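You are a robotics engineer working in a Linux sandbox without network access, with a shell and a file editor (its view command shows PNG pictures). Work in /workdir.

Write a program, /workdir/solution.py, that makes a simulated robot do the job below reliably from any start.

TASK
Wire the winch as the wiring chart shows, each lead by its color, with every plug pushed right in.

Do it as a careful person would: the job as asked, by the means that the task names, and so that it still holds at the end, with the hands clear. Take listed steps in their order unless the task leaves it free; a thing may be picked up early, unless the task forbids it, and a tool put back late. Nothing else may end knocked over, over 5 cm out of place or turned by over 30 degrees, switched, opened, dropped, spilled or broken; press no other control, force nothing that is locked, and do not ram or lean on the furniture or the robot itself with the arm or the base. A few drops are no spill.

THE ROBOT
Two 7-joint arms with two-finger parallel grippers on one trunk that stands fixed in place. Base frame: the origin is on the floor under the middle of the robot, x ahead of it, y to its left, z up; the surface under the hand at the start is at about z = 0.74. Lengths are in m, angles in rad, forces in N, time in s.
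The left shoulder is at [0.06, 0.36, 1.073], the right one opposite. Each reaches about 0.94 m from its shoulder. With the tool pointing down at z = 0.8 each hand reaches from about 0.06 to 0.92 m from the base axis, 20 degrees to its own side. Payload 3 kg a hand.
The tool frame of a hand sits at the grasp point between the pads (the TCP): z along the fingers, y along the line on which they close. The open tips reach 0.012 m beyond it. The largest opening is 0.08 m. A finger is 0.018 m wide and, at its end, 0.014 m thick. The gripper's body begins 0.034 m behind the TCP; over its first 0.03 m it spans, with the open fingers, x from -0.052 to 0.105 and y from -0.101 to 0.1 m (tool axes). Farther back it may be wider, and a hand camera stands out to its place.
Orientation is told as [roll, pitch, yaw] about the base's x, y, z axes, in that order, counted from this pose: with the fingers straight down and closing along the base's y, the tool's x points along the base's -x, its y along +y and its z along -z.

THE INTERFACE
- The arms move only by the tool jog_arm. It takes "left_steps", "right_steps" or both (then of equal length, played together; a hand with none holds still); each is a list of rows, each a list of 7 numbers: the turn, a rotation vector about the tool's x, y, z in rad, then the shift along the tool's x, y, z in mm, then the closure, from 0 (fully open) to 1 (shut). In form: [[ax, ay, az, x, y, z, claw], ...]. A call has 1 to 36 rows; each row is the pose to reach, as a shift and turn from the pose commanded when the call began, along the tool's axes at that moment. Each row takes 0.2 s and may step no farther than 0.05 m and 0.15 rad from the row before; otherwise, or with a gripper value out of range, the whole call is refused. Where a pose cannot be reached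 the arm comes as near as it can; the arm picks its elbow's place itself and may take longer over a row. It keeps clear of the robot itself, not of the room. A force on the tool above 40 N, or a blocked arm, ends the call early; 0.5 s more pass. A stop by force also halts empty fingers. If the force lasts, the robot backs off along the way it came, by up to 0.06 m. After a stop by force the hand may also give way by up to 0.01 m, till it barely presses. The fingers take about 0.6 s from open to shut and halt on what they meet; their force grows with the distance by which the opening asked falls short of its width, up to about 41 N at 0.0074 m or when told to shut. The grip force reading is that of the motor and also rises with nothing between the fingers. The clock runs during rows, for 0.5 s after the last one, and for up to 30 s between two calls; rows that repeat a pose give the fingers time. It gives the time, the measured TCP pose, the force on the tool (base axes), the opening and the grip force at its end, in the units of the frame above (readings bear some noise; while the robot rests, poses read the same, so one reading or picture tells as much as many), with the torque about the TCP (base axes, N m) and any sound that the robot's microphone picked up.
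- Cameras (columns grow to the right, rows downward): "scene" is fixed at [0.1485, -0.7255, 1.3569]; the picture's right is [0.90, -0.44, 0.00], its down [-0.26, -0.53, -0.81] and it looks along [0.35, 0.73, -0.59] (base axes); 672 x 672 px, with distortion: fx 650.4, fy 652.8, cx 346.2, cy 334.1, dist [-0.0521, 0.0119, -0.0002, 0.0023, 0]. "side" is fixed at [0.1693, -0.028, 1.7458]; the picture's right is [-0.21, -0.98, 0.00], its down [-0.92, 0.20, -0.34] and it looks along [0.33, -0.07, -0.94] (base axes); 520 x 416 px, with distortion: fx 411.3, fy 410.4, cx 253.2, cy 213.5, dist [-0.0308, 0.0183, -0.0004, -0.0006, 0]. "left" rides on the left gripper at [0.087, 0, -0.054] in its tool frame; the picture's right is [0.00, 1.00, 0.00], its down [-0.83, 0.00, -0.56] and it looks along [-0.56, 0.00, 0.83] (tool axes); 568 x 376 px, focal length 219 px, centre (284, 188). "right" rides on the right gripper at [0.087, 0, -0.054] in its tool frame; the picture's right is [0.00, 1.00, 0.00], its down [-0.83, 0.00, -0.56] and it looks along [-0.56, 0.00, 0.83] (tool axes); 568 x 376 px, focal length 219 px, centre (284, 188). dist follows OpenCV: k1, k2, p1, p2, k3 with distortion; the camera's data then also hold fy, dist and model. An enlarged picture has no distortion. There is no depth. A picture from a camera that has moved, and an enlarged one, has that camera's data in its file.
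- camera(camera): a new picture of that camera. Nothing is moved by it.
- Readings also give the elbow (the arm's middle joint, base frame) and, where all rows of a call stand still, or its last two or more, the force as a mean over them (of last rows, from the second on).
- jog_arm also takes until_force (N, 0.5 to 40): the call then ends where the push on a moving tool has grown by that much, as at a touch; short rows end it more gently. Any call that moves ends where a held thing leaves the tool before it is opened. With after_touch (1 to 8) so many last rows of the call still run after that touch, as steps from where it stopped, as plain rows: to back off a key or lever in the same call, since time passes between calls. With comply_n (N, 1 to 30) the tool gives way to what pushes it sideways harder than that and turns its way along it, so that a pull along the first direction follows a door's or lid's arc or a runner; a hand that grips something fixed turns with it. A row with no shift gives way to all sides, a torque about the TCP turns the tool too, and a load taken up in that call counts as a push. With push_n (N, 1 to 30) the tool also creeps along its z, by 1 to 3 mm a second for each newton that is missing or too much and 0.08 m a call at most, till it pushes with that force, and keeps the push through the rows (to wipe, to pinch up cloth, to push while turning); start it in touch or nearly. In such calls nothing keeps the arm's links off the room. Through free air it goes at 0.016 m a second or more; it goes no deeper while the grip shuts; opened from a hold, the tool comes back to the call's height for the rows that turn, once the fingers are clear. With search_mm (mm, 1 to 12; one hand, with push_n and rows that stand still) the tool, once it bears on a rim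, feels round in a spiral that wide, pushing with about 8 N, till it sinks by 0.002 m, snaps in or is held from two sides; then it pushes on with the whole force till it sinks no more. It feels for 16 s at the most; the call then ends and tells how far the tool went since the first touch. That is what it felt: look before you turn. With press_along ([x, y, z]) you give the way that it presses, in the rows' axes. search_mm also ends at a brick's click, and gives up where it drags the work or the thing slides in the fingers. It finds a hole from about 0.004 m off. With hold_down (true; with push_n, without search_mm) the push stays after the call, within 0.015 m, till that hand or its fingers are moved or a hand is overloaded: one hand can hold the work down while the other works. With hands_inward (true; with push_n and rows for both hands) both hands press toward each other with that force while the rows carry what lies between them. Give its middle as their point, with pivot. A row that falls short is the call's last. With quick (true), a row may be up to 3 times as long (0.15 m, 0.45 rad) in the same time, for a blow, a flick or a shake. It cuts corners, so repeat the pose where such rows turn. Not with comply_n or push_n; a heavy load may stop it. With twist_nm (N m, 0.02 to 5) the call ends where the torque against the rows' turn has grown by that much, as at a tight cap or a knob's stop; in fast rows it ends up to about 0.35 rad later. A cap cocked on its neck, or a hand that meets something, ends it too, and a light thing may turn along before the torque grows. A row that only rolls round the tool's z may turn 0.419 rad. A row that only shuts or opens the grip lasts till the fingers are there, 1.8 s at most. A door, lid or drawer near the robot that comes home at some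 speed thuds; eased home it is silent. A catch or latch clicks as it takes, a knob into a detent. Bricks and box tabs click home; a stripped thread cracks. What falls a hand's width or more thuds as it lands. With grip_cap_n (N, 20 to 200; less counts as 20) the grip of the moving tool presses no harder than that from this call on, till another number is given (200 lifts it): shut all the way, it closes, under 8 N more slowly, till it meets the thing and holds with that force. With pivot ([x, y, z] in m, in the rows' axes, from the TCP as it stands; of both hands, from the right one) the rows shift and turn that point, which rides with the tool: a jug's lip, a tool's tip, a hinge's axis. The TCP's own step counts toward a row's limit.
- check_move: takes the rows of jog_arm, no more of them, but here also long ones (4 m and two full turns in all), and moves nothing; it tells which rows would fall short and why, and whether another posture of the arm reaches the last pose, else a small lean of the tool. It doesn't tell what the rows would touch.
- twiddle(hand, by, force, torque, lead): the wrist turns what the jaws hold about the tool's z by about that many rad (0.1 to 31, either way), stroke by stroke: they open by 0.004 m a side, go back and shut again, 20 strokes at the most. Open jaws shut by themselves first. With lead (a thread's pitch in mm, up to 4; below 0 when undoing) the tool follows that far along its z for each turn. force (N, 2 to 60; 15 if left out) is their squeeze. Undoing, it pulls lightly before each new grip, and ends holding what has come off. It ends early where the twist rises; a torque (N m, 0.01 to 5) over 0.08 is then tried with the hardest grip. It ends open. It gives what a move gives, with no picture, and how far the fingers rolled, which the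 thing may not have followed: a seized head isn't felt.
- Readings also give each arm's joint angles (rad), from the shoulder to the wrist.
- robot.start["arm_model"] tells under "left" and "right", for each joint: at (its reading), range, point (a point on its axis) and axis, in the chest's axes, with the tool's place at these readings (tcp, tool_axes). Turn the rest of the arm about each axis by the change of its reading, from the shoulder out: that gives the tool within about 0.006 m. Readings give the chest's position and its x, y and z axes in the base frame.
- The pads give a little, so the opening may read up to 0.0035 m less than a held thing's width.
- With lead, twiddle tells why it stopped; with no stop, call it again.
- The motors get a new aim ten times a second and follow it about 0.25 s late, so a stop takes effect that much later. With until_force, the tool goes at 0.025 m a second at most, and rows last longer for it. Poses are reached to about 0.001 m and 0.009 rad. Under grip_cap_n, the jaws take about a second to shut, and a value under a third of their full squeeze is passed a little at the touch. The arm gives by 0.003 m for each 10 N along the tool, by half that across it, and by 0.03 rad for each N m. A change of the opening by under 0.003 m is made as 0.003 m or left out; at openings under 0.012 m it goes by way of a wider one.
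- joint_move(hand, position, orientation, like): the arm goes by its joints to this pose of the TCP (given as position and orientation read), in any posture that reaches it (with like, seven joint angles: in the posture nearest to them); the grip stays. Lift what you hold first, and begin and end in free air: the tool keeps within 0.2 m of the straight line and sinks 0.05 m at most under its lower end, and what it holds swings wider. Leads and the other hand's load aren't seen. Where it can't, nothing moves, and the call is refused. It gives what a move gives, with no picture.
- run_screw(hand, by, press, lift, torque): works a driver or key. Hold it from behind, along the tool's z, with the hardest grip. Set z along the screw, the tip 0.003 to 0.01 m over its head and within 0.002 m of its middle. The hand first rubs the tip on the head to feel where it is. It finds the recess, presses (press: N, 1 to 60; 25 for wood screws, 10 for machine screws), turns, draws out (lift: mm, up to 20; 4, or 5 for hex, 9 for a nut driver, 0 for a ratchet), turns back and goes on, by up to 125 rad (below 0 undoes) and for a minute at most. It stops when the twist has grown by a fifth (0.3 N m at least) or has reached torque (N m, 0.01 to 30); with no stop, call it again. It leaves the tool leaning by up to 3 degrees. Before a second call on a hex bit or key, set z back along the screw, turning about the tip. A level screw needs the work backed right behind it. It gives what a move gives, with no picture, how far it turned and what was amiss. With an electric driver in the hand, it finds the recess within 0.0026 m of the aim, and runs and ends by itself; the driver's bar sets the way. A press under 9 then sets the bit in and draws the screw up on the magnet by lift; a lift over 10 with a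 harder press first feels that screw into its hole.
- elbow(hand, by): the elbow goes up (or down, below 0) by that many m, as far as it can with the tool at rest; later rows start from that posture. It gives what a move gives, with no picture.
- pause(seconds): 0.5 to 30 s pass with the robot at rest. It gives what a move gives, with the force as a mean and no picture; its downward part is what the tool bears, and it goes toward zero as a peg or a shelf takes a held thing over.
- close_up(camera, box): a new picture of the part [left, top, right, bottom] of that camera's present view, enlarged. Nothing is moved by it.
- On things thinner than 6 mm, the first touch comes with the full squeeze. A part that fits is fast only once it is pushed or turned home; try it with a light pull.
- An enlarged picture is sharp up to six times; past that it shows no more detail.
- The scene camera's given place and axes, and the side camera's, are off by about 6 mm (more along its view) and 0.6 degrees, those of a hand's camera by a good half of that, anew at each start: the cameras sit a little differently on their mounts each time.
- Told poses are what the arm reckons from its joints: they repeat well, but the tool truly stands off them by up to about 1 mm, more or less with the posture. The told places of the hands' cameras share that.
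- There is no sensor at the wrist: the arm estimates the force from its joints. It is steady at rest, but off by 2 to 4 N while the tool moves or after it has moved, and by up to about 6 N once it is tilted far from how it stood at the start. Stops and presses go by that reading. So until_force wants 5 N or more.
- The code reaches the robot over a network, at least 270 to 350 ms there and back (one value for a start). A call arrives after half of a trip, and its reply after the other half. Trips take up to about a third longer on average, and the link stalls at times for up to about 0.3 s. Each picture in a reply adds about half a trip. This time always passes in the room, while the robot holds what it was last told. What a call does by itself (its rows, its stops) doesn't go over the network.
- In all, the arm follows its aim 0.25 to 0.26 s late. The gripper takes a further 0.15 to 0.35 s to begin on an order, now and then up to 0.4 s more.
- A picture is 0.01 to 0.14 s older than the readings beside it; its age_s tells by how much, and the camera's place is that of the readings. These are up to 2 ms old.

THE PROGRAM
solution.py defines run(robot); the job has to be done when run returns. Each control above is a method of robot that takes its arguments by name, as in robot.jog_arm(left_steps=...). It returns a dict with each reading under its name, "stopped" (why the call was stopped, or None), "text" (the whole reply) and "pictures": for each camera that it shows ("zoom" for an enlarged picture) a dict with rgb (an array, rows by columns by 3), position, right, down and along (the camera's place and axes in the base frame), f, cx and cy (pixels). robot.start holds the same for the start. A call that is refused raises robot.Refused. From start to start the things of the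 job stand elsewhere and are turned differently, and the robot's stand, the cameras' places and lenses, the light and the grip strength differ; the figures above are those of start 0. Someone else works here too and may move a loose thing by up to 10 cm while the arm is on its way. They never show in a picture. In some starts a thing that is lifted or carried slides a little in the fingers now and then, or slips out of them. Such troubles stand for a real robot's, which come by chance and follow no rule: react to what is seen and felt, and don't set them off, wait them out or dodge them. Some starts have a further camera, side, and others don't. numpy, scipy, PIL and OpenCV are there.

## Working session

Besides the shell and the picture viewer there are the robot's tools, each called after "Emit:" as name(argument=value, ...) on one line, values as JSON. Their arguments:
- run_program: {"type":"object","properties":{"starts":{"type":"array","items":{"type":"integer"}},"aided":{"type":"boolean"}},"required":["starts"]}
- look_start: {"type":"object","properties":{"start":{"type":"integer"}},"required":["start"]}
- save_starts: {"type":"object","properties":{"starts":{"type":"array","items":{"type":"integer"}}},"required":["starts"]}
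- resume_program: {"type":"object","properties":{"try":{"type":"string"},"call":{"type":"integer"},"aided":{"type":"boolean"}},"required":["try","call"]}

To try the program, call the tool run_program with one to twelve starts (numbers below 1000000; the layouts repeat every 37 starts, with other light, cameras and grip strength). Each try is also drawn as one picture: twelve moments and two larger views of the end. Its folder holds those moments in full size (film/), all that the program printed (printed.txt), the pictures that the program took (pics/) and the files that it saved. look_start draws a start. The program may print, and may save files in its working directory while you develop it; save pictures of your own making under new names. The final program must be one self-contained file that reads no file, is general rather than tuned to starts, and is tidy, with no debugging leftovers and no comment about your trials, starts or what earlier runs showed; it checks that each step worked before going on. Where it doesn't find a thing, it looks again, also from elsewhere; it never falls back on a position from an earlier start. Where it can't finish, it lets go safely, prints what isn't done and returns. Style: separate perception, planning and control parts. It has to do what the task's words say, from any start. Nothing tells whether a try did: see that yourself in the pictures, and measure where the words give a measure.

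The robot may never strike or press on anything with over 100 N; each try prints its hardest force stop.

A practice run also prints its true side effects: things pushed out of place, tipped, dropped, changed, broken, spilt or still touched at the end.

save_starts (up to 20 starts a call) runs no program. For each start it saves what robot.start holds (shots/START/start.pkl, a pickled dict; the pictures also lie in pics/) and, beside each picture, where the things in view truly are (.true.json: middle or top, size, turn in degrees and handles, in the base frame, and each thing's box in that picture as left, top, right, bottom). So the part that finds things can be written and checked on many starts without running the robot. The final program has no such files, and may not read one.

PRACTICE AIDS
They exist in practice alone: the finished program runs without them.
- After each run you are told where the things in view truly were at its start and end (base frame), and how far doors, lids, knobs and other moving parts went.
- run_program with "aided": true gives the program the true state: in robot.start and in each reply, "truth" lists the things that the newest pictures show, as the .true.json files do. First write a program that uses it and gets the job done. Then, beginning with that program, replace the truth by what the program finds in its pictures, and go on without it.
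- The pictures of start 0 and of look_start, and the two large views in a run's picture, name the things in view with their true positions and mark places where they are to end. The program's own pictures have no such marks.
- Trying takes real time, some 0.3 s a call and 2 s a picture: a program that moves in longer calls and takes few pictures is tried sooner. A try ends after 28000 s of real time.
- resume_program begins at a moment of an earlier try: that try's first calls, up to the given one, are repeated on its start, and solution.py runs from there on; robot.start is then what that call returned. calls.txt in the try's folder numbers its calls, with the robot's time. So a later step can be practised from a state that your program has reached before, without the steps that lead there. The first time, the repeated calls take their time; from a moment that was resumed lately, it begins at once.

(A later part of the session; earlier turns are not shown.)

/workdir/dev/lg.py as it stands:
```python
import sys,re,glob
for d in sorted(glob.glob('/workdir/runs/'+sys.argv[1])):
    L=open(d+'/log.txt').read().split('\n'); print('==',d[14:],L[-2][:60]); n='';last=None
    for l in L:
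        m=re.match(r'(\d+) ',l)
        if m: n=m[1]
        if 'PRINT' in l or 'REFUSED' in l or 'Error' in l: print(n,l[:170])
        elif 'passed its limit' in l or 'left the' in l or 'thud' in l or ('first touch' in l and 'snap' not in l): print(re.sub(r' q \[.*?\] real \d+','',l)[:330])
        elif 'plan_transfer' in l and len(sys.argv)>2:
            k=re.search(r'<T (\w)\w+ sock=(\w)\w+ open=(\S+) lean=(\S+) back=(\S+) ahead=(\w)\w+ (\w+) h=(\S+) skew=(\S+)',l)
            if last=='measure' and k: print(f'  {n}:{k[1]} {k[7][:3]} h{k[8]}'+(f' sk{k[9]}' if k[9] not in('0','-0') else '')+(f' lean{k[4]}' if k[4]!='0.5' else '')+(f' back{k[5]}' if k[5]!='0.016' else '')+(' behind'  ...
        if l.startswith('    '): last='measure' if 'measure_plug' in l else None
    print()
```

Emit:
run_program(starts=[1,3,7,34], aided=true)

```text
start 1: the program ran to its end; ended at 572 s after 299 calls; force stops 0; side effects: none; picture: runs/011_start1/film.png
truly, at the start (base frame, m): green winch lead middle [0.567, 0.093, 0.743]; green bullet plug middle [0.678, 0.138, 0.747], turned -83.0 degrees; green bullet plug middle [0.685, 0.074, 0.747], turned -83.0 degrees; red winch lead middle [0.604, -0.134, 0.746]; red bullet plug middle [0.717, -0.11, 0.748], turned -93.0 degrees; red bullet plug middle [0.72, -0.146, 0.747], turned -81.0 degrees; black winch lead middle [0.597, -0.063, 0.746]; black bullet plug middle [0.701, 0.003, 0.747], turned -71.0 degrees; black bullet plug middle [0.711, -0.057, 0.748], turned -69.0 degrees; yellow winch lead middle [0.617, 0.472, 0.744]; yellow bullet plug middle [0.72, 0.534, 0.747], turned -74.0 degrees; yellow bullet plug middle [0.737, 0.472, 0.747], turned -74.0 degrees; blue winch lead middle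 [0.516, 0.295, 0.744]; blue bullet plug middle [0.636, 0.294, 0.747], turned -106.0 degrees; blue bullet plug middle [0.618, 0.233, 0.747], turned -106.0 degrees
truly, at the end (base frame, m): green winch lead middle [0.695, 0.369, 0.764]; green bullet plug middle [0.784, 0.495, 0.782], turned -90.0 degrees; green bullet plug middle [0.784, 0.24, 0.782], turned -90.0 degrees; red winch lead middle [0.7, 0.277, 0.765]; red bullet plug middle [0.784, 0.15, 0.782], turned -91.0 degrees; red bullet plug middle [0.784, 0.393, 0.782], turned -90.0 degrees; black winch lead middle [0.691, 0.271, 0.767]; black bullet plug middle [0.784, 0.195, 0.782], turned -91.0 degrees; black bullet plug middle [0.784, 0.337, 0.782], turned -89.0 degrees; yellow winch lead middle [0.672, 0.013, 0.763]; yellow bullet plug middle [0.784, 0.06, 0.782], turned -90.0 degrees; yellow bullet plug middle [0.784, -0.039, 0.782], turned -90.0 degrees; blue winch lead middle [0.688, 0.015, 0.772]; blue bullet plug middle [0.784, -0.091, 0.782], turned -91.0 degrees; blue bullet plug middle [0.784, 0.105, 0.782], turned -90.0 degrees
All plugs are home.

start 3: the program ran to its end; ended at 3370 s after 1437 calls; force stops 2, the hardest at 46 N; side effects: none; picture: runs/011_start3/film.png
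truly, at the start (base frame, m): green winch lead middle [0.588, 0.142, 0.743]; green bullet plug middle [0.697, 0.194, 0.747], turned -80.0 degrees; green bullet plug middle [0.708, 0.131, 0.747], turned -80.0 degrees; red winch lead middle [0.587, -0.207, 0.744]; red bullet plug middle [0.68, -0.132, 0.747], turned -67.0 degrees; red bullet plug middle [0.705, -0.19, 0.747], turned -67.0 degrees; black winch lead middle [0.532, -0.017, 0.744]; black bullet plug middle [0.615, 0.069, 0.747], turned -60.0 degrees; black bullet plug middle [0.647, 0.013, 0.747], turned -60.0 degrees; yellow winch lead middle [0.538, 0.383, 0.745]; yellow bullet plug middle [0.636, 0.46, 0.747], turned -63.0 degrees; yellow bullet plug middle [0.642, 0.416, 0.748], turned -54.0 degrees; blue winch lead middle [0.564, 0.314, 0.746]; blue bullet plug middle [0.674, 0.341, 0.747], turned -94.0 degrees; blue bullet plug middle [0.683, 0.286, 0.747], turned -90.0 degrees
truly, at the end (base frame, m): green winch lead middle [0.695, 0.37, 0.765]; green bullet plug middle [0.784, 0.495, 0.782], turned -90.0 degrees; green bullet plug middle [0.784, 0.24, 0.782], turned -90.0 degrees; red winch lead middle [0.694, 0.277, 0.764]; red bullet plug middle [0.784, 0.15, 0.782], turned -91.0 degrees; red bullet plug middle [0.784, 0.393, 0.782], turned -89.0 degrees; black winch lead middle [0.706, 0.288, 0.769]; black bullet plug middle [0.784, 0.195, 0.782], turned -91.0 degrees; black bullet plug middle [0.784, 0.337, 0.782], turned -89.0 degrees; yellow winch lead middle [0.599, 0.116, 0.752]; yellow bullet plug middle [0.66, 0.058, 0.753], turned 83.0 degrees; yellow bullet plug middle [0.609, 0.002, 0.747], turned -3.0 degrees; blue winch lead middle [0.719, 0.013, 0.777]; blue bullet plug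 middle [0.784, -0.091, 0.782], turned -90.0 degrees; blue bullet plug middle [0.784, 0.105, 0.782], turned -90.0 degrees
aking it anew.
The yellow plug did not go in; taking it anew.
The yellow plug did not go in; taking it anew.
The yellow plug did not go in; taking it anew.
The yellow plug did not go in; taking it anew.
The yellow plug did not go in; taking it anew.
The yellow plug did not go in; taking it anew.
The yellow plug did not go in; taking it anew.
The yellow plug did not go in; taking it anew.
The yellow plug did not go in; taking it anew.
The yellow plug did not go in; taking it anew.
Trying again: the fingers missed the yellow plug.
Trying again: the fingers missed the yellow plug.
The yellow plug did not go in; taking it anew.
The yellow plug did not go in; taking it anew.
Trying again: the yellow plug is not where it was.
The yellow plug did not go in; taking it anew.
The yellow plug did not go in; taking it anew.
Trying again: the right hand fell short: stopped in row 2 (right hand): the held thing left the tool; the commanded pose is now the measured one.
The yellow plug did not go in; taking it anew.
The yellow plug did not go in; taking it anew.
The yellow plug did not go in; taking it anew.
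The yellow plug did not go in; taking it anew.
The yellow plug did not go in; taking it anew.
The yellow plug did not go in; taking it anew.
The yellow plug did not go in; taking it anew.
The yellow plug did not go in; taking it anew.
The yellow plug did not go in; taking it anew.
Trying again: the left hand was stopped: stopped (left hand): the held thing left the tool; the commanded pose is now the measured one.
The yellow plug did not go in; taking it anew.
The yellow plug did not go in; taking it anew.
The yellow plug did not go in; taking it anew.
The yellow plug did not go in; taking it anew.
The yellow plug did not go in; taking it anew.
The yellow plug did not go in; taking it anew.
The yellow plug did not go in; taking it anew.
The yellow plug did not go in; taking it anew.
The yellow plug did not go in; taking it anew.
The yellow plug did not go in; taking it anew.
The yellow plug did not go in; taking it anew.
The yellow plug did not go in; taking it anew.
The yellow plug did not go in; taking it anew.
The yellow plug did not go in; taking it anew.
The yellow plug did not go in; taking it anew.
The yellow plug did not go in; taking it anew.
The yellow plug did not go in; taking it anew.
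The yellow plug did not go in; taking it anew.
The yellow plug did not go in; taking it anew.
Not done: yellow in socket 8 from the left, yellow in socket 9 from the left.

start 7: the program ran to its end; ended at 576 s after 319 calls; force stops 1, the hardest at 40 N; side effects: none; picture: runs/011_start7/film.png
truly, at the start (base frame, m): green winch lead middle [0.484, 0.038, 0.743]; green bullet plug middle [0.603, 0.051, 0.747], turned -100.0 degrees; green bullet plug middle [0.593, -0.013, 0.747], turned -100.0 degrees; red winch lead middle [0.503, -0.211, 0.744]; red bullet plug middle [0.617, -0.247, 0.747], turned -124.0 degrees; red bullet plug middle [0.581, -0.301, 0.747], turned -123.0 degrees; black winch lead middle [0.461, -0.158, 0.746]; black bullet plug middle [0.555, -0.084, 0.747], turned -66.0 degrees; black bullet plug middle [0.574, -0.131, 0.748], turned -62.0 degrees; yellow winch lead middle [0.519, 0.296, 0.744]; yellow bullet plug middle [0.633, 0.329, 0.747], turned -89.0 degrees; yellow bullet plug middle [0.634, 0.265, 0.747], turned -89.0 degrees; blue winch lead middle [0.483, 0.172, 0.744]; blue bullet plug middle [0.6, 0.198, 0.747], turned -93.0 degrees; blue bullet plug middle [0.597, 0.134, 0.747], turned -93.0 degrees
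truly, at the end (base frame, m): green winch lead middle [0.596, 0.223, 0.764]; green bullet plug middle [0.684, 0.345, 0.782], turned -90.0 degrees; green bullet plug middle [0.684, 0.09, 0.782], turned -90.0 degrees; red winch lead middle [0.595, 0.128, 0.763]; red bullet plug middle [0.684, 0.0, 0.782], turned -91.0 degrees; red bullet plug middle [0.684, 0.243, 0.782], turned -90.0 degrees; black winch lead middle [0.605, 0.138, 0.771]; black bullet plug middle [0.684, 0.045, 0.782], turned -91.0 degrees; black bullet plug middle [0.684, 0.187, 0.782], turned -90.0 degrees; yellow winch lead middle [0.572, -0.138, 0.762]; yellow bullet plug middle [0.684, -0.09, 0.782], turned -90.0 degrees; yellow bullet plug middle [0.684, -0.189, 0.782], turned -90.0 degrees; blue winch lead middle [0.59, -0.132, 0.772]; blue bullet plug middle [0.684, -0.241, 0.782], turned -90.0 degrees; blue bullet plug middle [0.684, -0.045, 0.782], turned -90.0 degrees
Trying again: the left hand fell short: out of reach.
Trying again: the left hand fell short: stopped in row 2 (left hand): the held thing left the tool; the commanded pose is now the measured one.
Trying again: the black plug is not where it was.
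All plugs are home.

start 34: the program ran to its end; ended at 1871 s after 961 calls; force stops 4, the hardest at 46 N; side effects: none; picture: runs/011_start34/film.png
truly, at the start (base frame, m): green winch lead middle [0.59, -0.035, 0.743]; green bullet plug middle [0.709, -0.05, 0.747], turned -113.0 degrees; green bullet plug middle [0.684, -0.109, 0.747], turned -113.0 degrees; red winch lead middle [0.576, -0.336, 0.744]; red bullet plug middle [0.695, -0.326, 0.747], turned -101.0 degrees; red bullet plug middle [0.683, -0.389, 0.747], turned -101.0 degrees; black winch lead middle [0.616, -0.17, 0.744]; black bullet plug middle [0.736, -0.16, 0.747], turned -101.0 degrees; black bullet plug middle [0.723, -0.223, 0.747], turned -101.0 degrees; yellow winch lead middle [0.515, 0.29, 0.744]; yellow bullet plug middle [0.627, 0.249, 0.747], turned -126.0 degrees; yellow bullet plug middle [0.59, 0.197, 0.747], turned -126.0 degrees; blue winch lead middle [0.586, 0.078, 0.744]; blue bullet plug middle [0.702, 0.105, 0.747], turned -92.0 degrees; blue bullet plug middle [0.7, 0.041, 0.747], turned -92.0 degrees
truly, at the end (base frame, m): green winch lead middle [0.696, 0.167, 0.761]; green bullet plug middle [0.784, 0.295, 0.782], turned -89.0 degrees; green bullet plug middle [0.784, 0.04, 0.782], turned -90.0 degrees; red winch lead middle [0.698, 0.071, 0.773]; red bullet plug middle [0.784, -0.05, 0.782], turned -91.0 degrees; red bullet plug middle [0.784, 0.193, 0.782], turned -89.0 degrees; black winch lead middle [0.63, 0.056, 0.765]; black bullet plug middle [0.479, 0.023, 0.75], turned 119.0 degrees; black bullet plug middle [0.783, 0.137, 0.782], turned -89.0 degrees; yellow winch lead middle [0.672, -0.187, 0.763]; yellow bullet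 plug middle [0.784, -0.14, 0.782], turned -90.0 degrees; yellow bullet plug middle [0.784, -0.239, 0.782], turned -90.0 degrees; blue winch lead middle [0.689, -0.185, 0.772]; blue bullet plug middle [0.784, -0.291, 0.782], turned -90.0 degrees; blue bullet plug middle [0.784, -0.095, 0.782], turned -90.0 degrees
plug is not where it was.
Trying again: the black plug is not where it was.
Trying again: the black plug is not where it was.
Trying again: the black plug is not where it was.
Trying again: the black plug is not where it was.
Trying again: the black plug is not where it was.
Trying again: the black plug is not where it was.
Trying again: the black plug is not where it was.
Trying again: the right hand fell short: out of reach.
The black plug did not go in; taking it anew.
The black plug did not go in; taking it anew.
The black plug did not go in; taking it anew.
Trying again: the black plug is not where it was.
The black plug did not go in; taking it anew.
Trying again: the right hand was stopped: stopped (right hand): the held thing left the tool; the commanded pose is now the measured one.
The black plug did not go in; taking it anew.
Trying again: the black plug is not where it was.
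Trying again: the black plug is not where it was.
Trying again: the black plug is not where it was.
The black plug did not go in; taking it anew.
The black plug did not go in; taking it anew.
The black plug did not go in; taking it anew.
Trying again: the black plug is not where it was.
Trying again: the black plug is not where it was.
Trying again: the black plug is not where it was.
Trying again: the black plug is not where it was.
Trying again: the black plug is not where it was.
Trying again: the black plug is not where it was.
Trying again: the black plug is not where it was.
Trying again: the black plug is not where it was.
Trying again: the black plug is not where it was.
Trying again: the black plug is not where it was.
Trying again: the black plug is not where it was.
Trying again: the black plug is not where it was.
Trying again: the black plug is not where it was.
Trying again: the black plug is not where it was.
The black plug did not go in; taking it anew.
Trying again: the fingers missed the black plug.
Trying again: something lies in the fingers' way to the black plug.
Trying again: the left hand was stopped: stopped (left hand): the force on the tool passed its limit at 46 N (the readings are from after the stop); the commanded pose is now the measured one.
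Trying again: no loose black plug was seen.
Trying again: no loose black plug was seen.
Trying again: no loose black plug was seen.
Trying again: no loose black plug was seen.
Trying again: no loose black plug was seen.
Trying again: no loose black plug was seen.
Not done: black in socket 5 from the left.
```

```bash
cd /workdir/dev; python lg.py '011*' v
```

```text
== 011_start1 real total 1038
  29:l yel h16 relay;  46:l blu h-17 relay;  63:l gre h7;  80:l gre h-76 sk14;  96:l bla h19;  112:l bla h-42;  130:l red h-88 sk14;  148:l red h-105 sk29;  165:l blu h-21 relay;  186:r blu h5 relay;  201:l yel h-5;  227:r yel h-81;  244:r blu h40;  260:r blu h-72;299 PRINT All plugs are home.

== 011_start3 real total 8501
  28:l yel h27 relay;  46:l gre h10;  63:l gre h-78 sk29;74 PRINT Trying again: the left hand fell short: out of reach.
  81:l bla h30;  97:l bla h-65;  115:l red h24;  132:l red h-64;  149:l blu h-51 sk14 relay;  171:l yel h70 sk57 back0.012;186 jog5 l t 372.0 [0.737, 0.0578, 0.7963] [-0.002, 0.499, -3.136] w 0.013 F [-5.8, 4.9, 2.6] ['the left tool went since the first touch: [0.0008, -0.0016, 0.0063]']
190 jog5 l t 394.5 [0.7375, 0.0586, 0.7964] [0.002, 0.447, -3.138] w 0.013 F [-7.7, 5.6, 1.2] ['the left tool went since the first touch: [0.0004, -0.0007, 0.0061]']
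191 PRINT The yellow plug did not go in; taking it anew.
  199:l yel h-3 sk14;208 jog5 l t 441.4 [0.739, 0.0646, 0.7926] [0.0, 0.494, -3.14] w 0.013 F [-4.5, 0.8, -2.5] ['the left tool went since the first touch: [0.0028, 0.0057, 0.0023]']
210 PRINT The yellow plug did not go in; taking it anew.
  218:l yel h1 back0.012;227 jog5 l t 489.5 [0.743, 0.0651, 0.7885] [0.0, 0.494, 3.142] w 0.013 F [-7.9, -0.3, -1.4] ['the left tool went since the first touch: [0.0018, 0.0059, -0.0019]']
229 PRINT The yellow plug did not go in; taking it anew.
  237:l yel h2 back0.012;246 jog5 l t 532.6 [0.7627, 0.0614, 0.7759] [0.014, 0.48, -3.122] w 0.0132 F [-1.3, 1.0, 5.5] ['the left tool went since the first touch: [0.0213, 0.0022, -0.0148]', 'stopped in row 5 (left hand): it sank and bears again, or is held from two sides; the comm']
249 PRINT The yellow plug did not go in; taking it anew.
  257:l yel h17;266 jog5 l t 585.3 [0.7402, 0.0568, 0.7968] [0.002, 0.501, -3.138] w 0.013 F [-4.7, 3.4, 0.4] ['the left tool went since the first touch: [0.0008, -0.0018, 0.0059]']
268 PRINT The yellow plug did not go in; taking it anew.
  276:l yel h-3;285 jog5 l t 632.4 [0.7395, 0.0565, 0.7977] [0.002, 0.499, -3.136] w 0.013 F [-6.9, 5.2, 2.5] ['the left tool went since the first touch: [0.0007, -0.002, 0.0059]']
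287 PRINT The yellow plug did not go in; taking it anew.
  295:l yel h-2;304 jog5 l t 679.0 [0.7408, 0.0562, 0.7974] [0.0, 0.497, -3.138] w 0.013 F [-4.7, 2.8, 3.4] ['the left tool went since the first touch: [0.0012, -0.0023, 0.0056]']
306 PRINT The yellow plug did not go in; taking it anew.
  314:l yel h-3 sk14 back0.012;323 jog5 l t 727.0 [0.7429, 0.0606, 0.7982] [-0.002, 0.496, -3.138] w 0.0132 F [-5.8, 2.4, -0.8] ['the left tool went since the first touch: [0.0006, 0.0017, 0.0062]']
325 PRINT The yellow plug did not go in; taking it anew.
  333:l yel h-3 sk29;342 jog5 l t 774.6 [0.7421, -0.0357, 0.7857] [0.014, 0.501, 3.142] w 0.013 F [-6.6, -2.5, 0.5] ['the left tool went since the first touch: [0.0074, 0.004, -0.0039]']
344 PRINT The yellow plug did not go in; taking it anew.
  354:r yel h-5 sk14 back0.012;363 jog5 r t 831.9 [0.7441, -0.0361, 0.7879] [-0.009, 0.499, 3.136] w 0.013 F [-6.9, -3.2, -1.0] ['the right tool went since the first touch: [0.0028, 0.0028, -0.0047]']
365 PRINT The yellow plug did not go in; taking it anew.
  373:r yel h-4 sk29;382 jog5 r t 880.6 [0.7461, -0.0434, 0.7866] [0.0, 0.501, -3.142] w 0.013 F [-6.9, -2.8, 1.5] ['the right tool went since the first touch: [0.0094, -0.0043, -0.0042]']
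384 PRINT The yellow plug did not go in; taking it anew.
  392:r yel h-6 sk14 back0.012;401 jog5 r t 928.4 [0.7455, -0.0391, 0.7871] [-0.009, 0.503, 3.136] w 0.013 F [-8.3, -4.7, 1.4] ['the right tool went since the first touch: [0.0029, -0.0002, -0.0055]']
403 PRINT The yellow plug did not go in; taking it anew.
  411:r yel h-4 sk29 back0.012;420 jog5 r t 976.9 [0.7426, -0.0337, 0.7904] [0.0, 0.494, -3.14] w 0.013 F [-5.8, -3.9, -2.1] ['the right tool went since the first touch: [0.0035, 0.0055, -0.0011]']
422 PRINT The yellow plug did not go in; taking it anew.
  430:r yel h-4 sk14 back0.012;439 jog5 r t 1025.1 [0.7462, -0.0362, 0.7871] [0.0, 0.501, 3.14] w 0.013 F [-8.0, -4.2, -1.4] ['the right tool went since the first touch: [0.0037, 0.0026, -0.0047]']
441 PRINT The yellow plug did not go in; taking it anew.
  449:r yel h-5 sk29 back0.012;456 PRINT The yellow plug did not go in; taking it anew.
  464:r yel h-3 sk14 back0.012;473 jog5 r t 1098.2 [0.744, -0.0334, 0.7921] [-0.012, 0.494, 3.138] w 0.013 F [-5.8, -3.1, -3.2] ['the right tool went since the first touch: [0.0018, 0.0055, -0.0006]']
475 PRINT The yellow plug did not go in; taking it anew.
  483:r blu h-3 back0.021;  500:r blu h-71;  519:r yel h-5 sk29 back0.012;528 jog5 r t 1208.8 [0.7442, -0.0367, 0.786] [0.014, 0.499, -3.136] w 0.013 F [-7.6, -4.0, 0.1] ['the right tool went since the first touch: [0.0043, 0.0024, -0.0052]']
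530 PRINT The yellow plug did not go in; taking it anew.
  538:r yel h-5 sk29;547 jog5 r t 1257.8 [0.7756, -0.0433, 0.792] [0.012, 0.572, -3.136] w 0.0132 F [0.0, -2.7, 0.9] ['the right tool went since the first touch: [0.0399, -0.004, 0.0015]', 'stopped in row 5 (right hand): it sank and bears again, or is held from two sides; the com']
550 PRINT The yellow plug did not go in; taking it anew.
  558:r yel h-56;567 jog5 r t 1311.0 [0.7401, -0.0351, 0.7866] [0.001, 0.498, -3.142] w 0.013 F [-7.0, -4.7, -2.2] ['the right tool went since the first touch: [0.0023, 0.0027, -0.0054]']
569 PRINT The yellow plug did not go in; taking it anew.
  577:r yel h-5;586 jog5 r t 1358.5 [0.7444, -0.0426, 0.7957] [0.007, 0.503, -3.131] w 0.013 F [-9.0, -2.6, 1.3] ['the right tool went since the first touch: [0.0058, -0.0037, 0.003]']
588 PRINT The yellow plug did not go in; taking it anew.
  596:r yel h2 back0.021;605 jog5 r t 1402.0 [0.7755, -0.0368, 0.7921] [0.003, 0.549, -3.14] w 0.0132 F [-1.7, -1.5, -0.5] ['the right tool went since the first touch: [0.0418, 0.0023, 0.0022]', 'stopped in row 5 (right hand): it sank and bears again, or is held from two sides; the com']
606 jog13 r t 1404.2 [0.7757, -0.036, 0.7912] [0.005, 0.547, -3.14] w 0.0132 F [-5.6, -1.9, 1.2] ['stops so far: 1, the hardest at 42 N', 'stopped in row 7 (right hand): the force on the tool passed its limit at 42 N (the reading']
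608 PRINT The yellow plug did not go in; taking it anew.
  616:r yel h-56 sk14 back0.012;625 jog5 r t 1455.1 [0.7449, -0.0433, 0.7891] [-0.007, 0.504, -3.142] w 0.013 F [-6.6, -0.5, -0.9] ['the right tool went since the first touch: [0.0031, -0.0044, -0.004]', 'stops so far: 1, the hardest at 42 N']
627 PRINT The yellow plug did not go in; taking it anew.
  635:r yel h1;644 jog5 r t 1502.6 [0.7758, -0.0438, 0.7979] [0.028, 0.557, -3.128] w 0.0133 F [-0.2, -1.4, -0.6] ['the right tool went since the first touch: [0.0353, -0.0049, 0.0026]', 'stops so far: 1, the hardest at 42 N', 'stopped in row 5 (right hand): it sank and bears again, or is held from two sides; the com']
647 PRINT The yellow plug did not go in; taking it anew.
  655:r yel h-43;664 jog5 r t 1553.7 [0.743, -0.0442, 0.7905] [-0.002, 0.497, -3.136] w 0.013 F [-5.0, -1.4, -1.8] ['the right tool went since the first touch: [0.0047, -0.0048, -0.0008]', 'stops so far: 1, the hardest at 42 N']
666 PRINT The yellow plug did not go in; taking it anew.
  676:l yel h2;685 jog5 l t 1610.6 [0.744, 0.0644, 0.7877] [0.011, 0.498, -3.14] w 0.013 F [-5.3, -2.7, -1.1] ['the left tool went since the first touch: [0.0046, 0.0057, -0.0028]', 'stops so far: 1, the hardest at 42 N']
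687 PRINT The yellow plug did not go in; taking it anew.
  695:l yel h-7 back0.021;704 jog5 l t 1650.0 [0.7759, 0.0593, 0.7888] [0.0, 0.55, -3.14] w 0.0132 F [0.6, 0.7, 1.1] ['the left tool went since the first touch: [0.0389, 0.0004, 0.0001]', 'stops so far: 1, the hardest at 42 N', 'stopped in row 5 (left hand): it sank and bears again, or is held from two sides; the comm']
707 PRINT The yellow plug did not go in; taking it anew.
  715:l yel h-34 sk-14;725 jog5 l t 1712.9 [0.7759, 0.0545, 0.7839] [0.005, 0.529, -3.138] w 0.0137 F [-3.5, 1.1, 5.7] ['the left tool went since the first touch: [0.0024, -0.0047, 0.0009]', 'stops so far: 1, the hardest at 42 N']
726 jog13 l t 1715.0 [0.7759, 0.0541, 0.7837] [0.006, 0.523, -3.138] w 0.0137 F [-3.1, 2.2, 2.7] ['stops so far: 2, the hardest at 46 N', 'stopped in row 7 (left hand): the force on the tool passed its limit at 46 N (the readings']
728 PRINT The yellow plug did not go in; taking it anew.
  736:l yel h10 sk29;739 PRINT Trying again: the fingers missed the yellow plug.
  745:l yel h5 sk29 back0.012;748 PRINT Trying again: the fingers missed the yellow plug.
  754:l yel h-12 sk29 back0.012;762 PRINT The yellow plug did not go in; taking it anew.
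  770:l yel h-1 sk-14 back0.021;779 jog5 l t 1811.3 [0.7759, 0.0597, 0.79] [-0.002, 0.538, -3.14] w 0.013 F [1.2, 0.3, -0.1] ['the left tool went since the first touch: [0.0137, 0.0009, -0.0011]', 'stops so far: 2, the hardest at 46 N', 'stopped in row 5 (left hand): it sank and bears again, or is held from two sides; the comm']
782 PRINT The yellow plug did not go in; taking it anew.
790 PRINT Trying again: the yellow plug is not where it was.
  813:l yel h-27;820 PRINT The yellow plug did not go in; taking it anew.
  830:r yel h17;839 jog5 r t 1926.0 [0.7468, -0.0432, 0.7873] [0.01, 0.506, -3.131] w 0.013 F [-5.2, -2.7, 1.6] ['the right tool went since the first touch: [0.008, -0.0042, -0.0036]', 'stops so far: 2, the hardest at 46 N']
841 PRINT The yellow plug did not go in; taking it anew.
  849:r yel h6;853 jog2 r t 1952.2 [0.645, -0.039, 0.8148] [-0.002, 0.501, -3.042] w 0.0 F [0.7, -2.2, -1.0] ['stops so far: 2, the hardest at 46 N', 'stopped in row 2 (right hand): the held thing left the tool; the commanded pose is now the']
853 PRINT Trying again: the right hand fell short: stopped in row 2 (right hand): the held thing left the tool; the commanded pose is now the measured one.
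  859:r yel h10;868 jog5 r t 1990.3 [0.7505, -0.0395, 0.7854] [0.028, 0.504, -3.13] w 0.0132 F [-5.0, -3.8, -0.3] ['the right tool went since the first touch: [0.0106, -0.001, -0.0052]', 'stops so far: 2, the hardest at 46 N']
870 PRINT The yellow plug did not go in; taking it anew.
  878:r yel h9;887 jog5 r t 2038.2 [0.7464, -0.0424, 0.7947] [0.009, 0.515, -3.136] w 0.013 F [-7.8, 2.3, -0.5] ['the right tool went since the first touch: [0.0074, -0.0034, 0.004]', 'stops so far: 2, the hardest at 46 N']
889 PRINT The yellow plug did not go in; taking it anew.
  897:r yel h5;906 jog5 r t 2086.2 [0.7443, -0.044, 0.7916] [-0.002, 0.504, -3.14] w 0.013 F [-6.2, -0.4, 1.1] ['the right tool went since the first touch: [0.0051, -0.005, -0.0003]', 'stops so far: 2, the hardest at 46 N']
908 PRINT The yellow plug did not go in; taking it anew.
  916:r yel h3;925 jog5 r t 2133.0 [0.747, -0.0427, 0.7934] [-0.003, 0.503, -3.138] w 0.0127 F [-8.9, -2.0, 1.2] ['the right tool went since the first touch: [0.0053, -0.0038, -0.0034]', 'stops so far: 2, the hardest at 46 N']
927 PRINT The yellow plug did not go in; taking it anew.
  935:r yel h4;942 PRINT The yellow plug did not go in; taking it anew.
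  952:l yel h-1;961 jog5 l t 2213.8 [0.7397, 0.0598, 0.7972] [0.006, 0.498, -3.136] w 0.013 F [-5.2, 1.4, -1.8] ['the left tool went since the first touch: [0.0014, 0.001, 0.0063]', 'stops so far: 2, the hardest at 46 N']
963 PRINT The yellow plug did not go in; taking it anew.
  971:l yel h1 sk-14 back0.021;980 jog5 l t 2262.7 [0.7362, 0.0633, 0.7882] [0.009, 0.499, -3.14] w 0.013 F [-4.8, -3.8, -0.5] ['the left tool went since the first touch: [0.0022, 0.0042, -0.0025]', 'stops so far: 2, the hardest at 46 N']
982 PRINT The yellow plug did not go in; taking it anew.
  990:l yel h0;999 jog5 l t 2312.1 [0.7395, 0.0579, 0.7989] [-0.002, 0.497, -3.138] w 0.013 F [-3.7, 3.9, 0.0] ['the left tool went since the first touch: [0.0001, -0.0013, 0.0064]', 'stops so far: 2, the hardest at 46 N']
1001 PRINT The yellow plug did not go in; taking it anew.
  1009:l yel h-0;1018 jog5 l t 2359.7 [0.739, 0.0574, 0.798] [-0.002, 0.498, -3.138] w 0.013 F [-5.3, 3.9, -0.5] ['the left tool went since the first touch: [0.0001, -0.0014, 0.0061]', 'stops so far: 2, the hardest at 46 N']
1020 PRINT The yellow plug did not go in; taking it anew.
  1028:l yel h1;1033 jm l t 2385.3 [0.6427, 0.0593, 0.8144] [0.003, 0.501, -3.133] w 0.0 F [2.4, 0.9, 1.3] ['stops so far: 2, the hardest at 46 N', 'stopped (left hand): the held thing left the tool; the commanded pose is now the measured ']
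1033 PRINT Trying again: the left hand was stopped: stopped (left hand): the held thing left the tool; the commanded pose is now the measured one.
  1039:l yel h4;1048 jog5 l t 2423.7 [0.7387, 0.0577, 0.7974] [-0.002, 0.5, -3.137] w 0.013 F [-8.4, 4.5, 0.7] ['the left tool went since the first touch: [0.0003, -0.0016, 0.0063]', 'stops so far: 2, the hardest at 46 N']
1050 PRINT The yellow plug did not go in; taking it anew.
  1058:l yel h-0;1067 jog5 l t 2471.3 [0.7396, 0.0581, 0.7981] [0.002, 0.496, -3.136] w 0.013 F [-6.9, 4.2, 0.3] ['the left tool went since the first touch: [0.0004, -0.001, 0.0061]', 'stops so far: 2, the hardest at 46 N']
1069 PRINT The yellow plug did not go in; taking it anew.
  1077:l yel h1;1086 jog5 l t 2519.1 [0.739, 0.0586, 0.7978] [0.003, 0.497, -3.133] w 0.013 F [-7.1, 4.6, 0.2] ['the left tool went since the first touch: [0.0005, -0.0005, 0.006]', 'stops so far: 2, the hardest at 46 N']
1088 PRINT The yellow plug did not go in; taking it anew.
  1113:l yel h1;1122 jog5 l t 2586.1 [0.739, -0.0399, 0.797] [0.0, 0.499, -3.136] w 0.013 F [-6.1, 5.1, 0.6] ['the left tool went since the first touch: [0.0007, -0.0005, 0.006]', 'stops so far: 2, the hardest at 46 N']
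1124 PRINT The yellow plug did not go in; taking it anew.
  1134:r yel h0;1143 jog5 r t 2641.0 [0.74, -0.0346, 0.7964] [0.0, 0.496, -3.142] w 0.013 F [-7.2, -2.9, -2.9] ['the right tool went since the first touch: [0.0019, 0.0047, 0.0043]', 'stops so far: 2, the hardest at 46 N']
1145 PRINT The yellow plug did not go in; taking it anew.
  1153:r yel h-0;1162 jog5 r t 2689.7 [0.7402, -0.0339, 0.7951] [-0.002, 0.494, -3.142] w 0.013 F [-6.6, -3.8, -4.5] ['the right tool went since the first touch: [0.0019, 0.0057, 0.0024]', 'stops so far: 2, the hardest at 46 N']
1164 PRINT The yellow plug did not go in; taking it anew.
  1172:r yel h0;1181 jog5 r t 2735.9 [0.7398, -0.0327, 0.7939] [0.0, 0.494, -3.14] w 0.013 F [-4.9, -1.9, -4.4] ['the right tool went since the first touch: [0.0018, 0.006, 0.0023]', 'stops so far: 2, the hardest at 46 N']
1183 PRINT The yellow plug did not go in; taking it anew.
  1191:r yel h0;1200 jog5 r t 2782.3 [0.7406, -0.0342, 0.7891] [0.004, 0.499, -3.14] w 0.013 F [-4.6, -3.8, -3.3] ['the right tool went since the first touch: [0.0036, 0.0048, -0.003]', 'stops so far: 2, the hardest at 46 N']
1202 PRINT The yellow plug did not go in; taking it anew.
  1210:r yel h2;1219 jog5 r t 2830.4 [0.74, -0.0351, 0.7975] [0.0, 0.497, -3.14] w 0.013 F [-3.5, -1.3, -3.3] ['the right tool went since the first touch: [0.0015, 0.0039, 0.0053]', 'stops so far: 2, the hardest at 46 N']
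1221 PRINT The yellow plug did not go in; taking it anew.
  1229:r yel h0;1238 jog5 r t 2878.6 [0.7398, -0.0342, 0.7939] [0.0, 0.494, -3.138] w 0.013 F [-7.7, -1.1, -4.4] ['the right tool went since the first touch: [0.0017, 0.0055, 0.0018]', 'stops so far: 2, the hardest at 46 N']
1240 PRINT The yellow plug did not go in; taking it anew.
  1248:r yel h-1;1257 jog5 r t 2925.4 [0.7397, -0.0384, 0.7987] [-0.002, 0.499, -3.134] w 0.013 F [-7.9, 0.2, -2.9] ['the right tool went since the first touch: [0.0009, -0.0003, 0.0061]', 'stops so far: 2, the hardest at 46 N']
1259 PRINT The yellow plug did not go in; taking it anew.
  1269:l yel h-0;1278 jog5 l t 2981.3 [0.7385, 0.0582, 0.7978] [0.003, 0.497, -3.133] w 0.013 F [-6.3, 4.4, -0.3] ['the left tool went since the first touch: [0.0002, -0.0008, 0.006]', 'stops so far: 2, the hardest at 46 N']
1280 PRINT The yellow plug did not go in; taking it anew.
  1288:l yel h1;1297 jog5 l t 3029.1 [0.7397, 0.0574, 0.7998] [-0.002, 0.499, -3.14] w 0.013 F [-6.6, 3.8, -0.2] ['the left tool went since the first touch: [0.0001, -0.0014, 0.006]', 'stops so far: 2, the hardest at 46 N']
1299 PRINT The yellow plug did not go in; taking it anew.
  1307:l yel h-1;1316 jog5 l t 3078.9 [0.7388, 0.0594, 0.7977] [0.0, 0.499, -3.137] w 0.013 F [-6.6, 2.8, 0.2] ['the left tool went since the first touch: [0.0002, -0.0003, 0.0062]', 'stops so far: 2, the hardest at 46 N']
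1318 PRINT The yellow plug did not go in; taking it anew.
  1326:l yel h-0;1335 jog5 l t 3126.9 [0.7385, 0.058, 0.7963] [0.001, 0.499, -3.138] w 0.013 F [-7.6, 4.8, 0.8] ['the left tool went since the first touch: [0.0001, -0.0014, 0.0059]', 'stops so far: 2, the hardest at 46 N']
1339 jog5 l t 3150.2 [0.7381, 0.0588, 0.7981] [0.0, 0.421, -3.135] w 0.013 F [-5.0, 5.9, -1.9] ['the left tool went since the first touch: [0.0001, -0.0001, 0.0063]', 'stops so far: 2, the hardest at 46 N']
1340 PRINT The yellow plug did not go in; taking it anew.
  1348:l yel h-0;1357 jog5 l t 3196.7 [0.7389, 0.0578, 0.7976] [0.002, 0.499, -3.133] w 0.013 F [-6.7, 4.3, 0.8] ['the left tool went since the first touch: [0.0001, -0.0007, 0.0064]', 'stops so far: 2, the hardest at 46 N']
1359 PRINT The yellow plug did not go in; taking it anew.
  1367:l yel h-1;1376 jog5 l t 3243.3 [0.7385, 0.0585, 0.7975] [0.002, 0.497, -3.134] w 0.013 F [-8.1, 5.2, -0.1] ['the left tool went since the first touch: [0.0003, -0.0005, 0.0061]', 'stops so far: 2, the hardest at 46 N']
1378 PRINT The yellow plug did not go in; taking it anew.
  1386:l yel h-0;1395 jog5 l t 3290.3 [0.7389, 0.058, 0.7973] [0.001, 0.497, -3.138] w 0.013 F [-4.8, 4.9, -0.8] ['the left tool went since the first touch: [0.0001, -0.0006, 0.0065]', 'stops so far: 2, the hardest at 46 N']
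1397 PRINT The yellow plug did not go in; taking it anew.
  1405:l yel h0;1414 jog5 l t 3339.0 [0.7385, 0.059, 0.7978] [-0.002, 0.496, -3.138] w 0.013 F [-6.8, 3.2, 0.2] ['the left tool went since the first touch: [0.0001, -0.0008, 0.0062]', 'stops so far: 2, the hardest at 46 N']
1416 PRINT The yellow plug did not go in; taking it anew.
1437 PRINT Not done: yellow in socket 8 from the left, yellow in socket 9 from the left.

== 011_start34 real total 3656
  27:l yel h-35 relay;31 jog2 l t 54.8 [0.6124, 0.2582, 0.8149] [0.0, 0.499, 2.533] w 0.0 F [0.8, -2.2, 0.6] ['stopped in row 2 (left hand): the held thing left the tool; the commanded pose is now the ']
31 PRINT Trying again: the left hand fell short: stopped in row 2 (left hand): the held thing left the tool; the commanded pose is now the measured one.
  37:l yel h-37 relay;  53:l blu h-2 relay;  70:l gre h-22;80 jog5 l t 156.8 [0.7418, 0.301, 0.7997] [0.0, 0.497, -3.129] w 0.0126 F [-12.3, -1.1, -2.3] ['the left tool went since the first touch: [0.0032, 0.0056, 0.0026]']
82 PRINT The green plug did not go in; taking it anew.
  90:l gre h2 sk-14 back0.012;  106:l gre h-43;117 PRINT Trying again: the left hand fell short: out of reach.
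  127:r bla h-11 lean0.65;134 PRINT The black plug did not go in; taking it anew.
142 PRINT Trying again: the black plug is not where it was.
148 PRINT Trying again: the black plug is not where it was.
154 PRINT Trying again: the black plug is not where it was.
160 PRINT Trying again: the black plug is not where it was.
166 PRINT Trying again: the black plug is not where it was.
172 PRINT Trying again: the black plug is not where it was.
178 PRINT Trying again: the black plug is not where it was.
186 PRINT Trying again: the black plug is not where it was.
192 PRINT Trying again: the black plug is not where it was.
198 PRINT Trying again: the black plug is not where it was.
204 PRINT Trying again: the black plug is not where it was.
210 PRINT Trying again: the black plug is not where it was.
216 PRINT Trying again: the black plug is not where it was.
222 PRINT Trying again: the black plug is not where it was.
228 PRINT Trying again: the black plug is not where it was.
  236:r red h-10;  255:l red h-61;  272:l blu h-35 relay;  293:r blu h6 relay;  309:l yel h-0 lean0.85;  334:r yel h-64;  350:r blu h40;361 PRINT Trying again: the right hand fell short: out of reach.
  369:r blu h-73;  396:r bla h0;403 PRINT The black plug did not go in; taking it anew.
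  411:r bla h-6;418 PRINT The black plug did not go in; taking it anew.
  426:r bla h3;428 jog8 r t 784.1 [0.6442, -0.0031, 0.7548] [0.0, 0.496, -3.091] w 0.0306 F [-1.4, -0.5, 0.3] ['stops so far: 1, the hardest at 40 N', 'stopped in row 8 (right hand): the force on the tool passed its limit at 40 N (the reading']
433 PRINT The black plug did not go in; taking it anew.
441 PRINT Trying again: the black plug is not where it was.
  447:r bla h5;454 PRINT The black plug did not go in; taking it anew.
  462:r bla h5;467 jm r t 844.5 [0.6451, -0.0023, 0.8152] [0.0, 0.501, -3.061] w 0.0 F [-0.9, 0.0, 1.1] ['stops so far: 1, the hardest at 40 N', 'stopped (right hand): the held thing left the tool; the commanded pose is now the measured']
467 PRINT Trying again: the right hand was stopped: stopped (right hand): the held thing left the tool; the commanded pose is now the measured one.
  473:r bla h5;475 jog8 r t 857.6 [0.6453, -0.0028, 0.7548] [0.0, 0.5, -3.055] w 0.0309 F [-0.7, 1.3, 0.6] ['stops so far: 2, the hardest at 40 N', 'stopped in row 8 (right hand): the force on the tool passed its limit at 40 N (the reading']
480 PRINT The black plug did not go in; taking it anew.
488 PRINT Trying again: the black plug is not where it was.
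498 PRINT Trying again: the black plug is not where it was.
504 PRINT Trying again: the black plug is not where it was.
  510:l bla h3;517 PRINT The black plug did not go in; taking it anew.
  525:l bla h2;534 jog5 l t 969.4 [0.741, 0.1361, 0.7731] [0.018, 0.504, -3.133] w 0.0133 F [-8.1, -4.0, 0.2] ['the left tool went since the first touch: [0.0071, -0.0012, -0.006]', 'stops so far: 2, the hardest at 40 N']
538 jog5 l t 983.1 [0.775, 0.1394, 0.7722] [0.028, 0.662, -3.126] w 0.0133 F [-2.7, -2.4, 2.8] ['the left tool went since the first touch: [0.0328, -0.0007, -0.0077]', 'stops so far: 2, the hardest at 40 N', 'stopped in row 5 (left hand): it sank and bears again, or is held from two sides; the comm']
540 PRINT The black plug did not go in; taking it anew.
  548:l bla h36;557 jog5 l t 1029.8 [0.7439, 0.136, 0.7786] [0.0, 0.471, -3.13] w 0.0129 F [-0.5, -2.8, 0.8] ['the left tool went since the first touch: [0.0062, -0.0012, -0.0075]', 'stops so far: 2, the hardest at 40 N', 'stopped in row 5 (left hand): it sank and bears again, or is held from two sides; the comm']
559 jog5 l t 1039.8 [0.7445, 0.1377, 0.7808] [0.012, 0.442, 3.126] w 0.0129 F [-0.8, -1.7, 0.3] ['the left tool went since the first touch: [0.0008, 0.0016, 0.0018]', 'stops so far: 2, the hardest at 40 N', 'stopped in row 5 (left hand): it sank and bears again, or is held from two sides; the comm']
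  566:l bla h-1 lean0.65;575 jog5 l t 1080.2 [0.7422, 0.1321, 0.7928] [-0.089, 0.64, 3.096] w 0.0133 F [-9.5, -0.4, 2.1] ['the left tool went since the first touch: [0.0022, -0.0055, 0.0007]', 'stops so far: 2, the hardest at 40 N']
579 jog5 l t 1103.0 [0.7399, 0.1447, 0.7891] [-0.106, 0.776, 3.075] w 0.0133 F [-10.5, -3.0, -0.6] ['the left tool went since the first touch: [0.0012, 0.006, 0.0013]', 'stops so far: 2, the hardest at 40 N']
580 PRINT The black plug did not go in; taking it anew.
588 PRINT Trying again: the black plug is not where it was.
594 PRINT Trying again: the black plug is not where it was.
618 PRINT Trying again: the black plug is not where it was.
624 PRINT Trying again: the black plug is not where it was.
630 PRINT Trying again: the black plug is not where it was.
636 PRINT Trying again: the black plug is not where it was.
642 PRINT Trying again: the black plug is not where it was.
648 PRINT Trying again: the black plug is not where it was.
654 PRINT Trying again: the black plug is not where it was.
660 PRINT Trying again: the black plug is not where it was.
668 PRINT Trying again: the black plug is not where it was.
674 PRINT Trying again: the black plug is not where it was.
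680 PRINT Trying again: the black plug is not where it was.
686 PRINT Trying again: the black plug is not where it was.
  692:l bla h-10 back0.021;701 jog5 l t 1301.4 [0.7753, 0.139, 0.7745] [0.011, 0.588, -3.135] w 0.0133 F [-2.7, -2.8, 4.1] ['the left tool went since the first touch: [0.0414, 0.0015, -0.0075]', 'stops so far: 2, the hardest at 40 N', 'stopped in row 5 (left hand): it sank and bears again, or is held from two sides; the comm']
706 jog5 l t 1320.6 [0.7754, 0.1352, 0.7822] [0.012, 0.616, -3.135] w 0.0133 F [-4.7, 0.4, 2.3] ['the left tool went since the first touch: [0.0, -0.0023, -0.0005]', 'stops so far: 3, the hardest at 40 N', 'stopped in row 5 (left hand): the force on the tool passed its limit at 40 N (the readings']
708 PRINT The black plug did not go in; taking it anew.
  716:l bla h15 sk43;719 PRINT Trying again: the fingers missed the black plug.
  725:l bla h-45;734 jog5 l t 1391.6 [0.7368, 0.1355, 0.7918] [0.002, 0.499, -3.13] w 0.0139 F [-7.7, -0.1, 3.6] ['the left tool went since the first touch: [0.0006, -0.0022, 0.0077]', 'stops so far: 3, the hardest at 40 N']
  765:l bla h84 sk-43 back0.021;767 PRINT Trying again: something lies in the fingers' way to the black plug.
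  773:l bla h94 sk-57;778 jm l t 1478.4 [0.6831, 0.084, 0.8109] [-0.086, 0.52, -2.909] w 0.0129 F [3.9, 14.2, -2.2] ['stops so far: 4, the hardest at 46 N', 'stopped (left hand): the force on the tool passed its limit at 46 N (the readings are from']
778 PRINT Trying again: the left hand was stopped: stopped (left hand): the force on the tool passed its limit at 46 N (the readings are from after the stop); the commanded p
806 PRINT Trying again: no loose black plug was seen.
834 PRINT Trying again: no loose black plug was seen.
862 PRINT Trying again: no loose black plug was seen.
889 PRINT Trying again: no loose black plug was seen.
917 PRINT Trying again: no loose black plug was seen.
945 PRINT Trying again: no loose black plug was seen.
961 PRINT Not done: black in socket 5 from the left.

== 011_start7 real total 1032
  28:l yel h1 back0.021 relay;  45:l blu h-3 back0.021 relay;  62:l gre h-9;74 PRINT Trying again: the left hand fell short: out of reach.
  82:l gre h-73;86 jog2 l t 153.5 [0.5131, 0.2011, 0.8147] [-0.002, 0.495, 1.875] w 0.0 F [0.6, 0.4, -1.6] ['stopped in row 2 (left hand): the held thing left the tool; the commanded pose is now the ']
86 PRINT Trying again: the left hand fell short: stopped in row 2 (left hand): the held thing left the tool; the commanded pose is now the measured one.
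  95:r gre h-97;112 PRINT Trying again: the black plug is not where it was.
  118:r bla h24;  134:r bla h-60;  152:r red h-34;  170:l red h-68;172 jog8 l t 309.8 [0.5378, -0.1374, 0.755] [0.002, 0.498, 1.964] w 0.031 F [-0.3, 0.3, 0.3] ['stops so far: 1, the hardest at 40 N', 'stopped in row 8 (left hand): the force on the tool passed its limit at 40 N (the readings']
  187:l blu h-3 back0.021 relay;  207:r blu h-17 relay;  222:l yel h-8;  247:r yel h-78;  264:r blu h36;  281:r blu h-74;319 PRINT All plugs are home.
```

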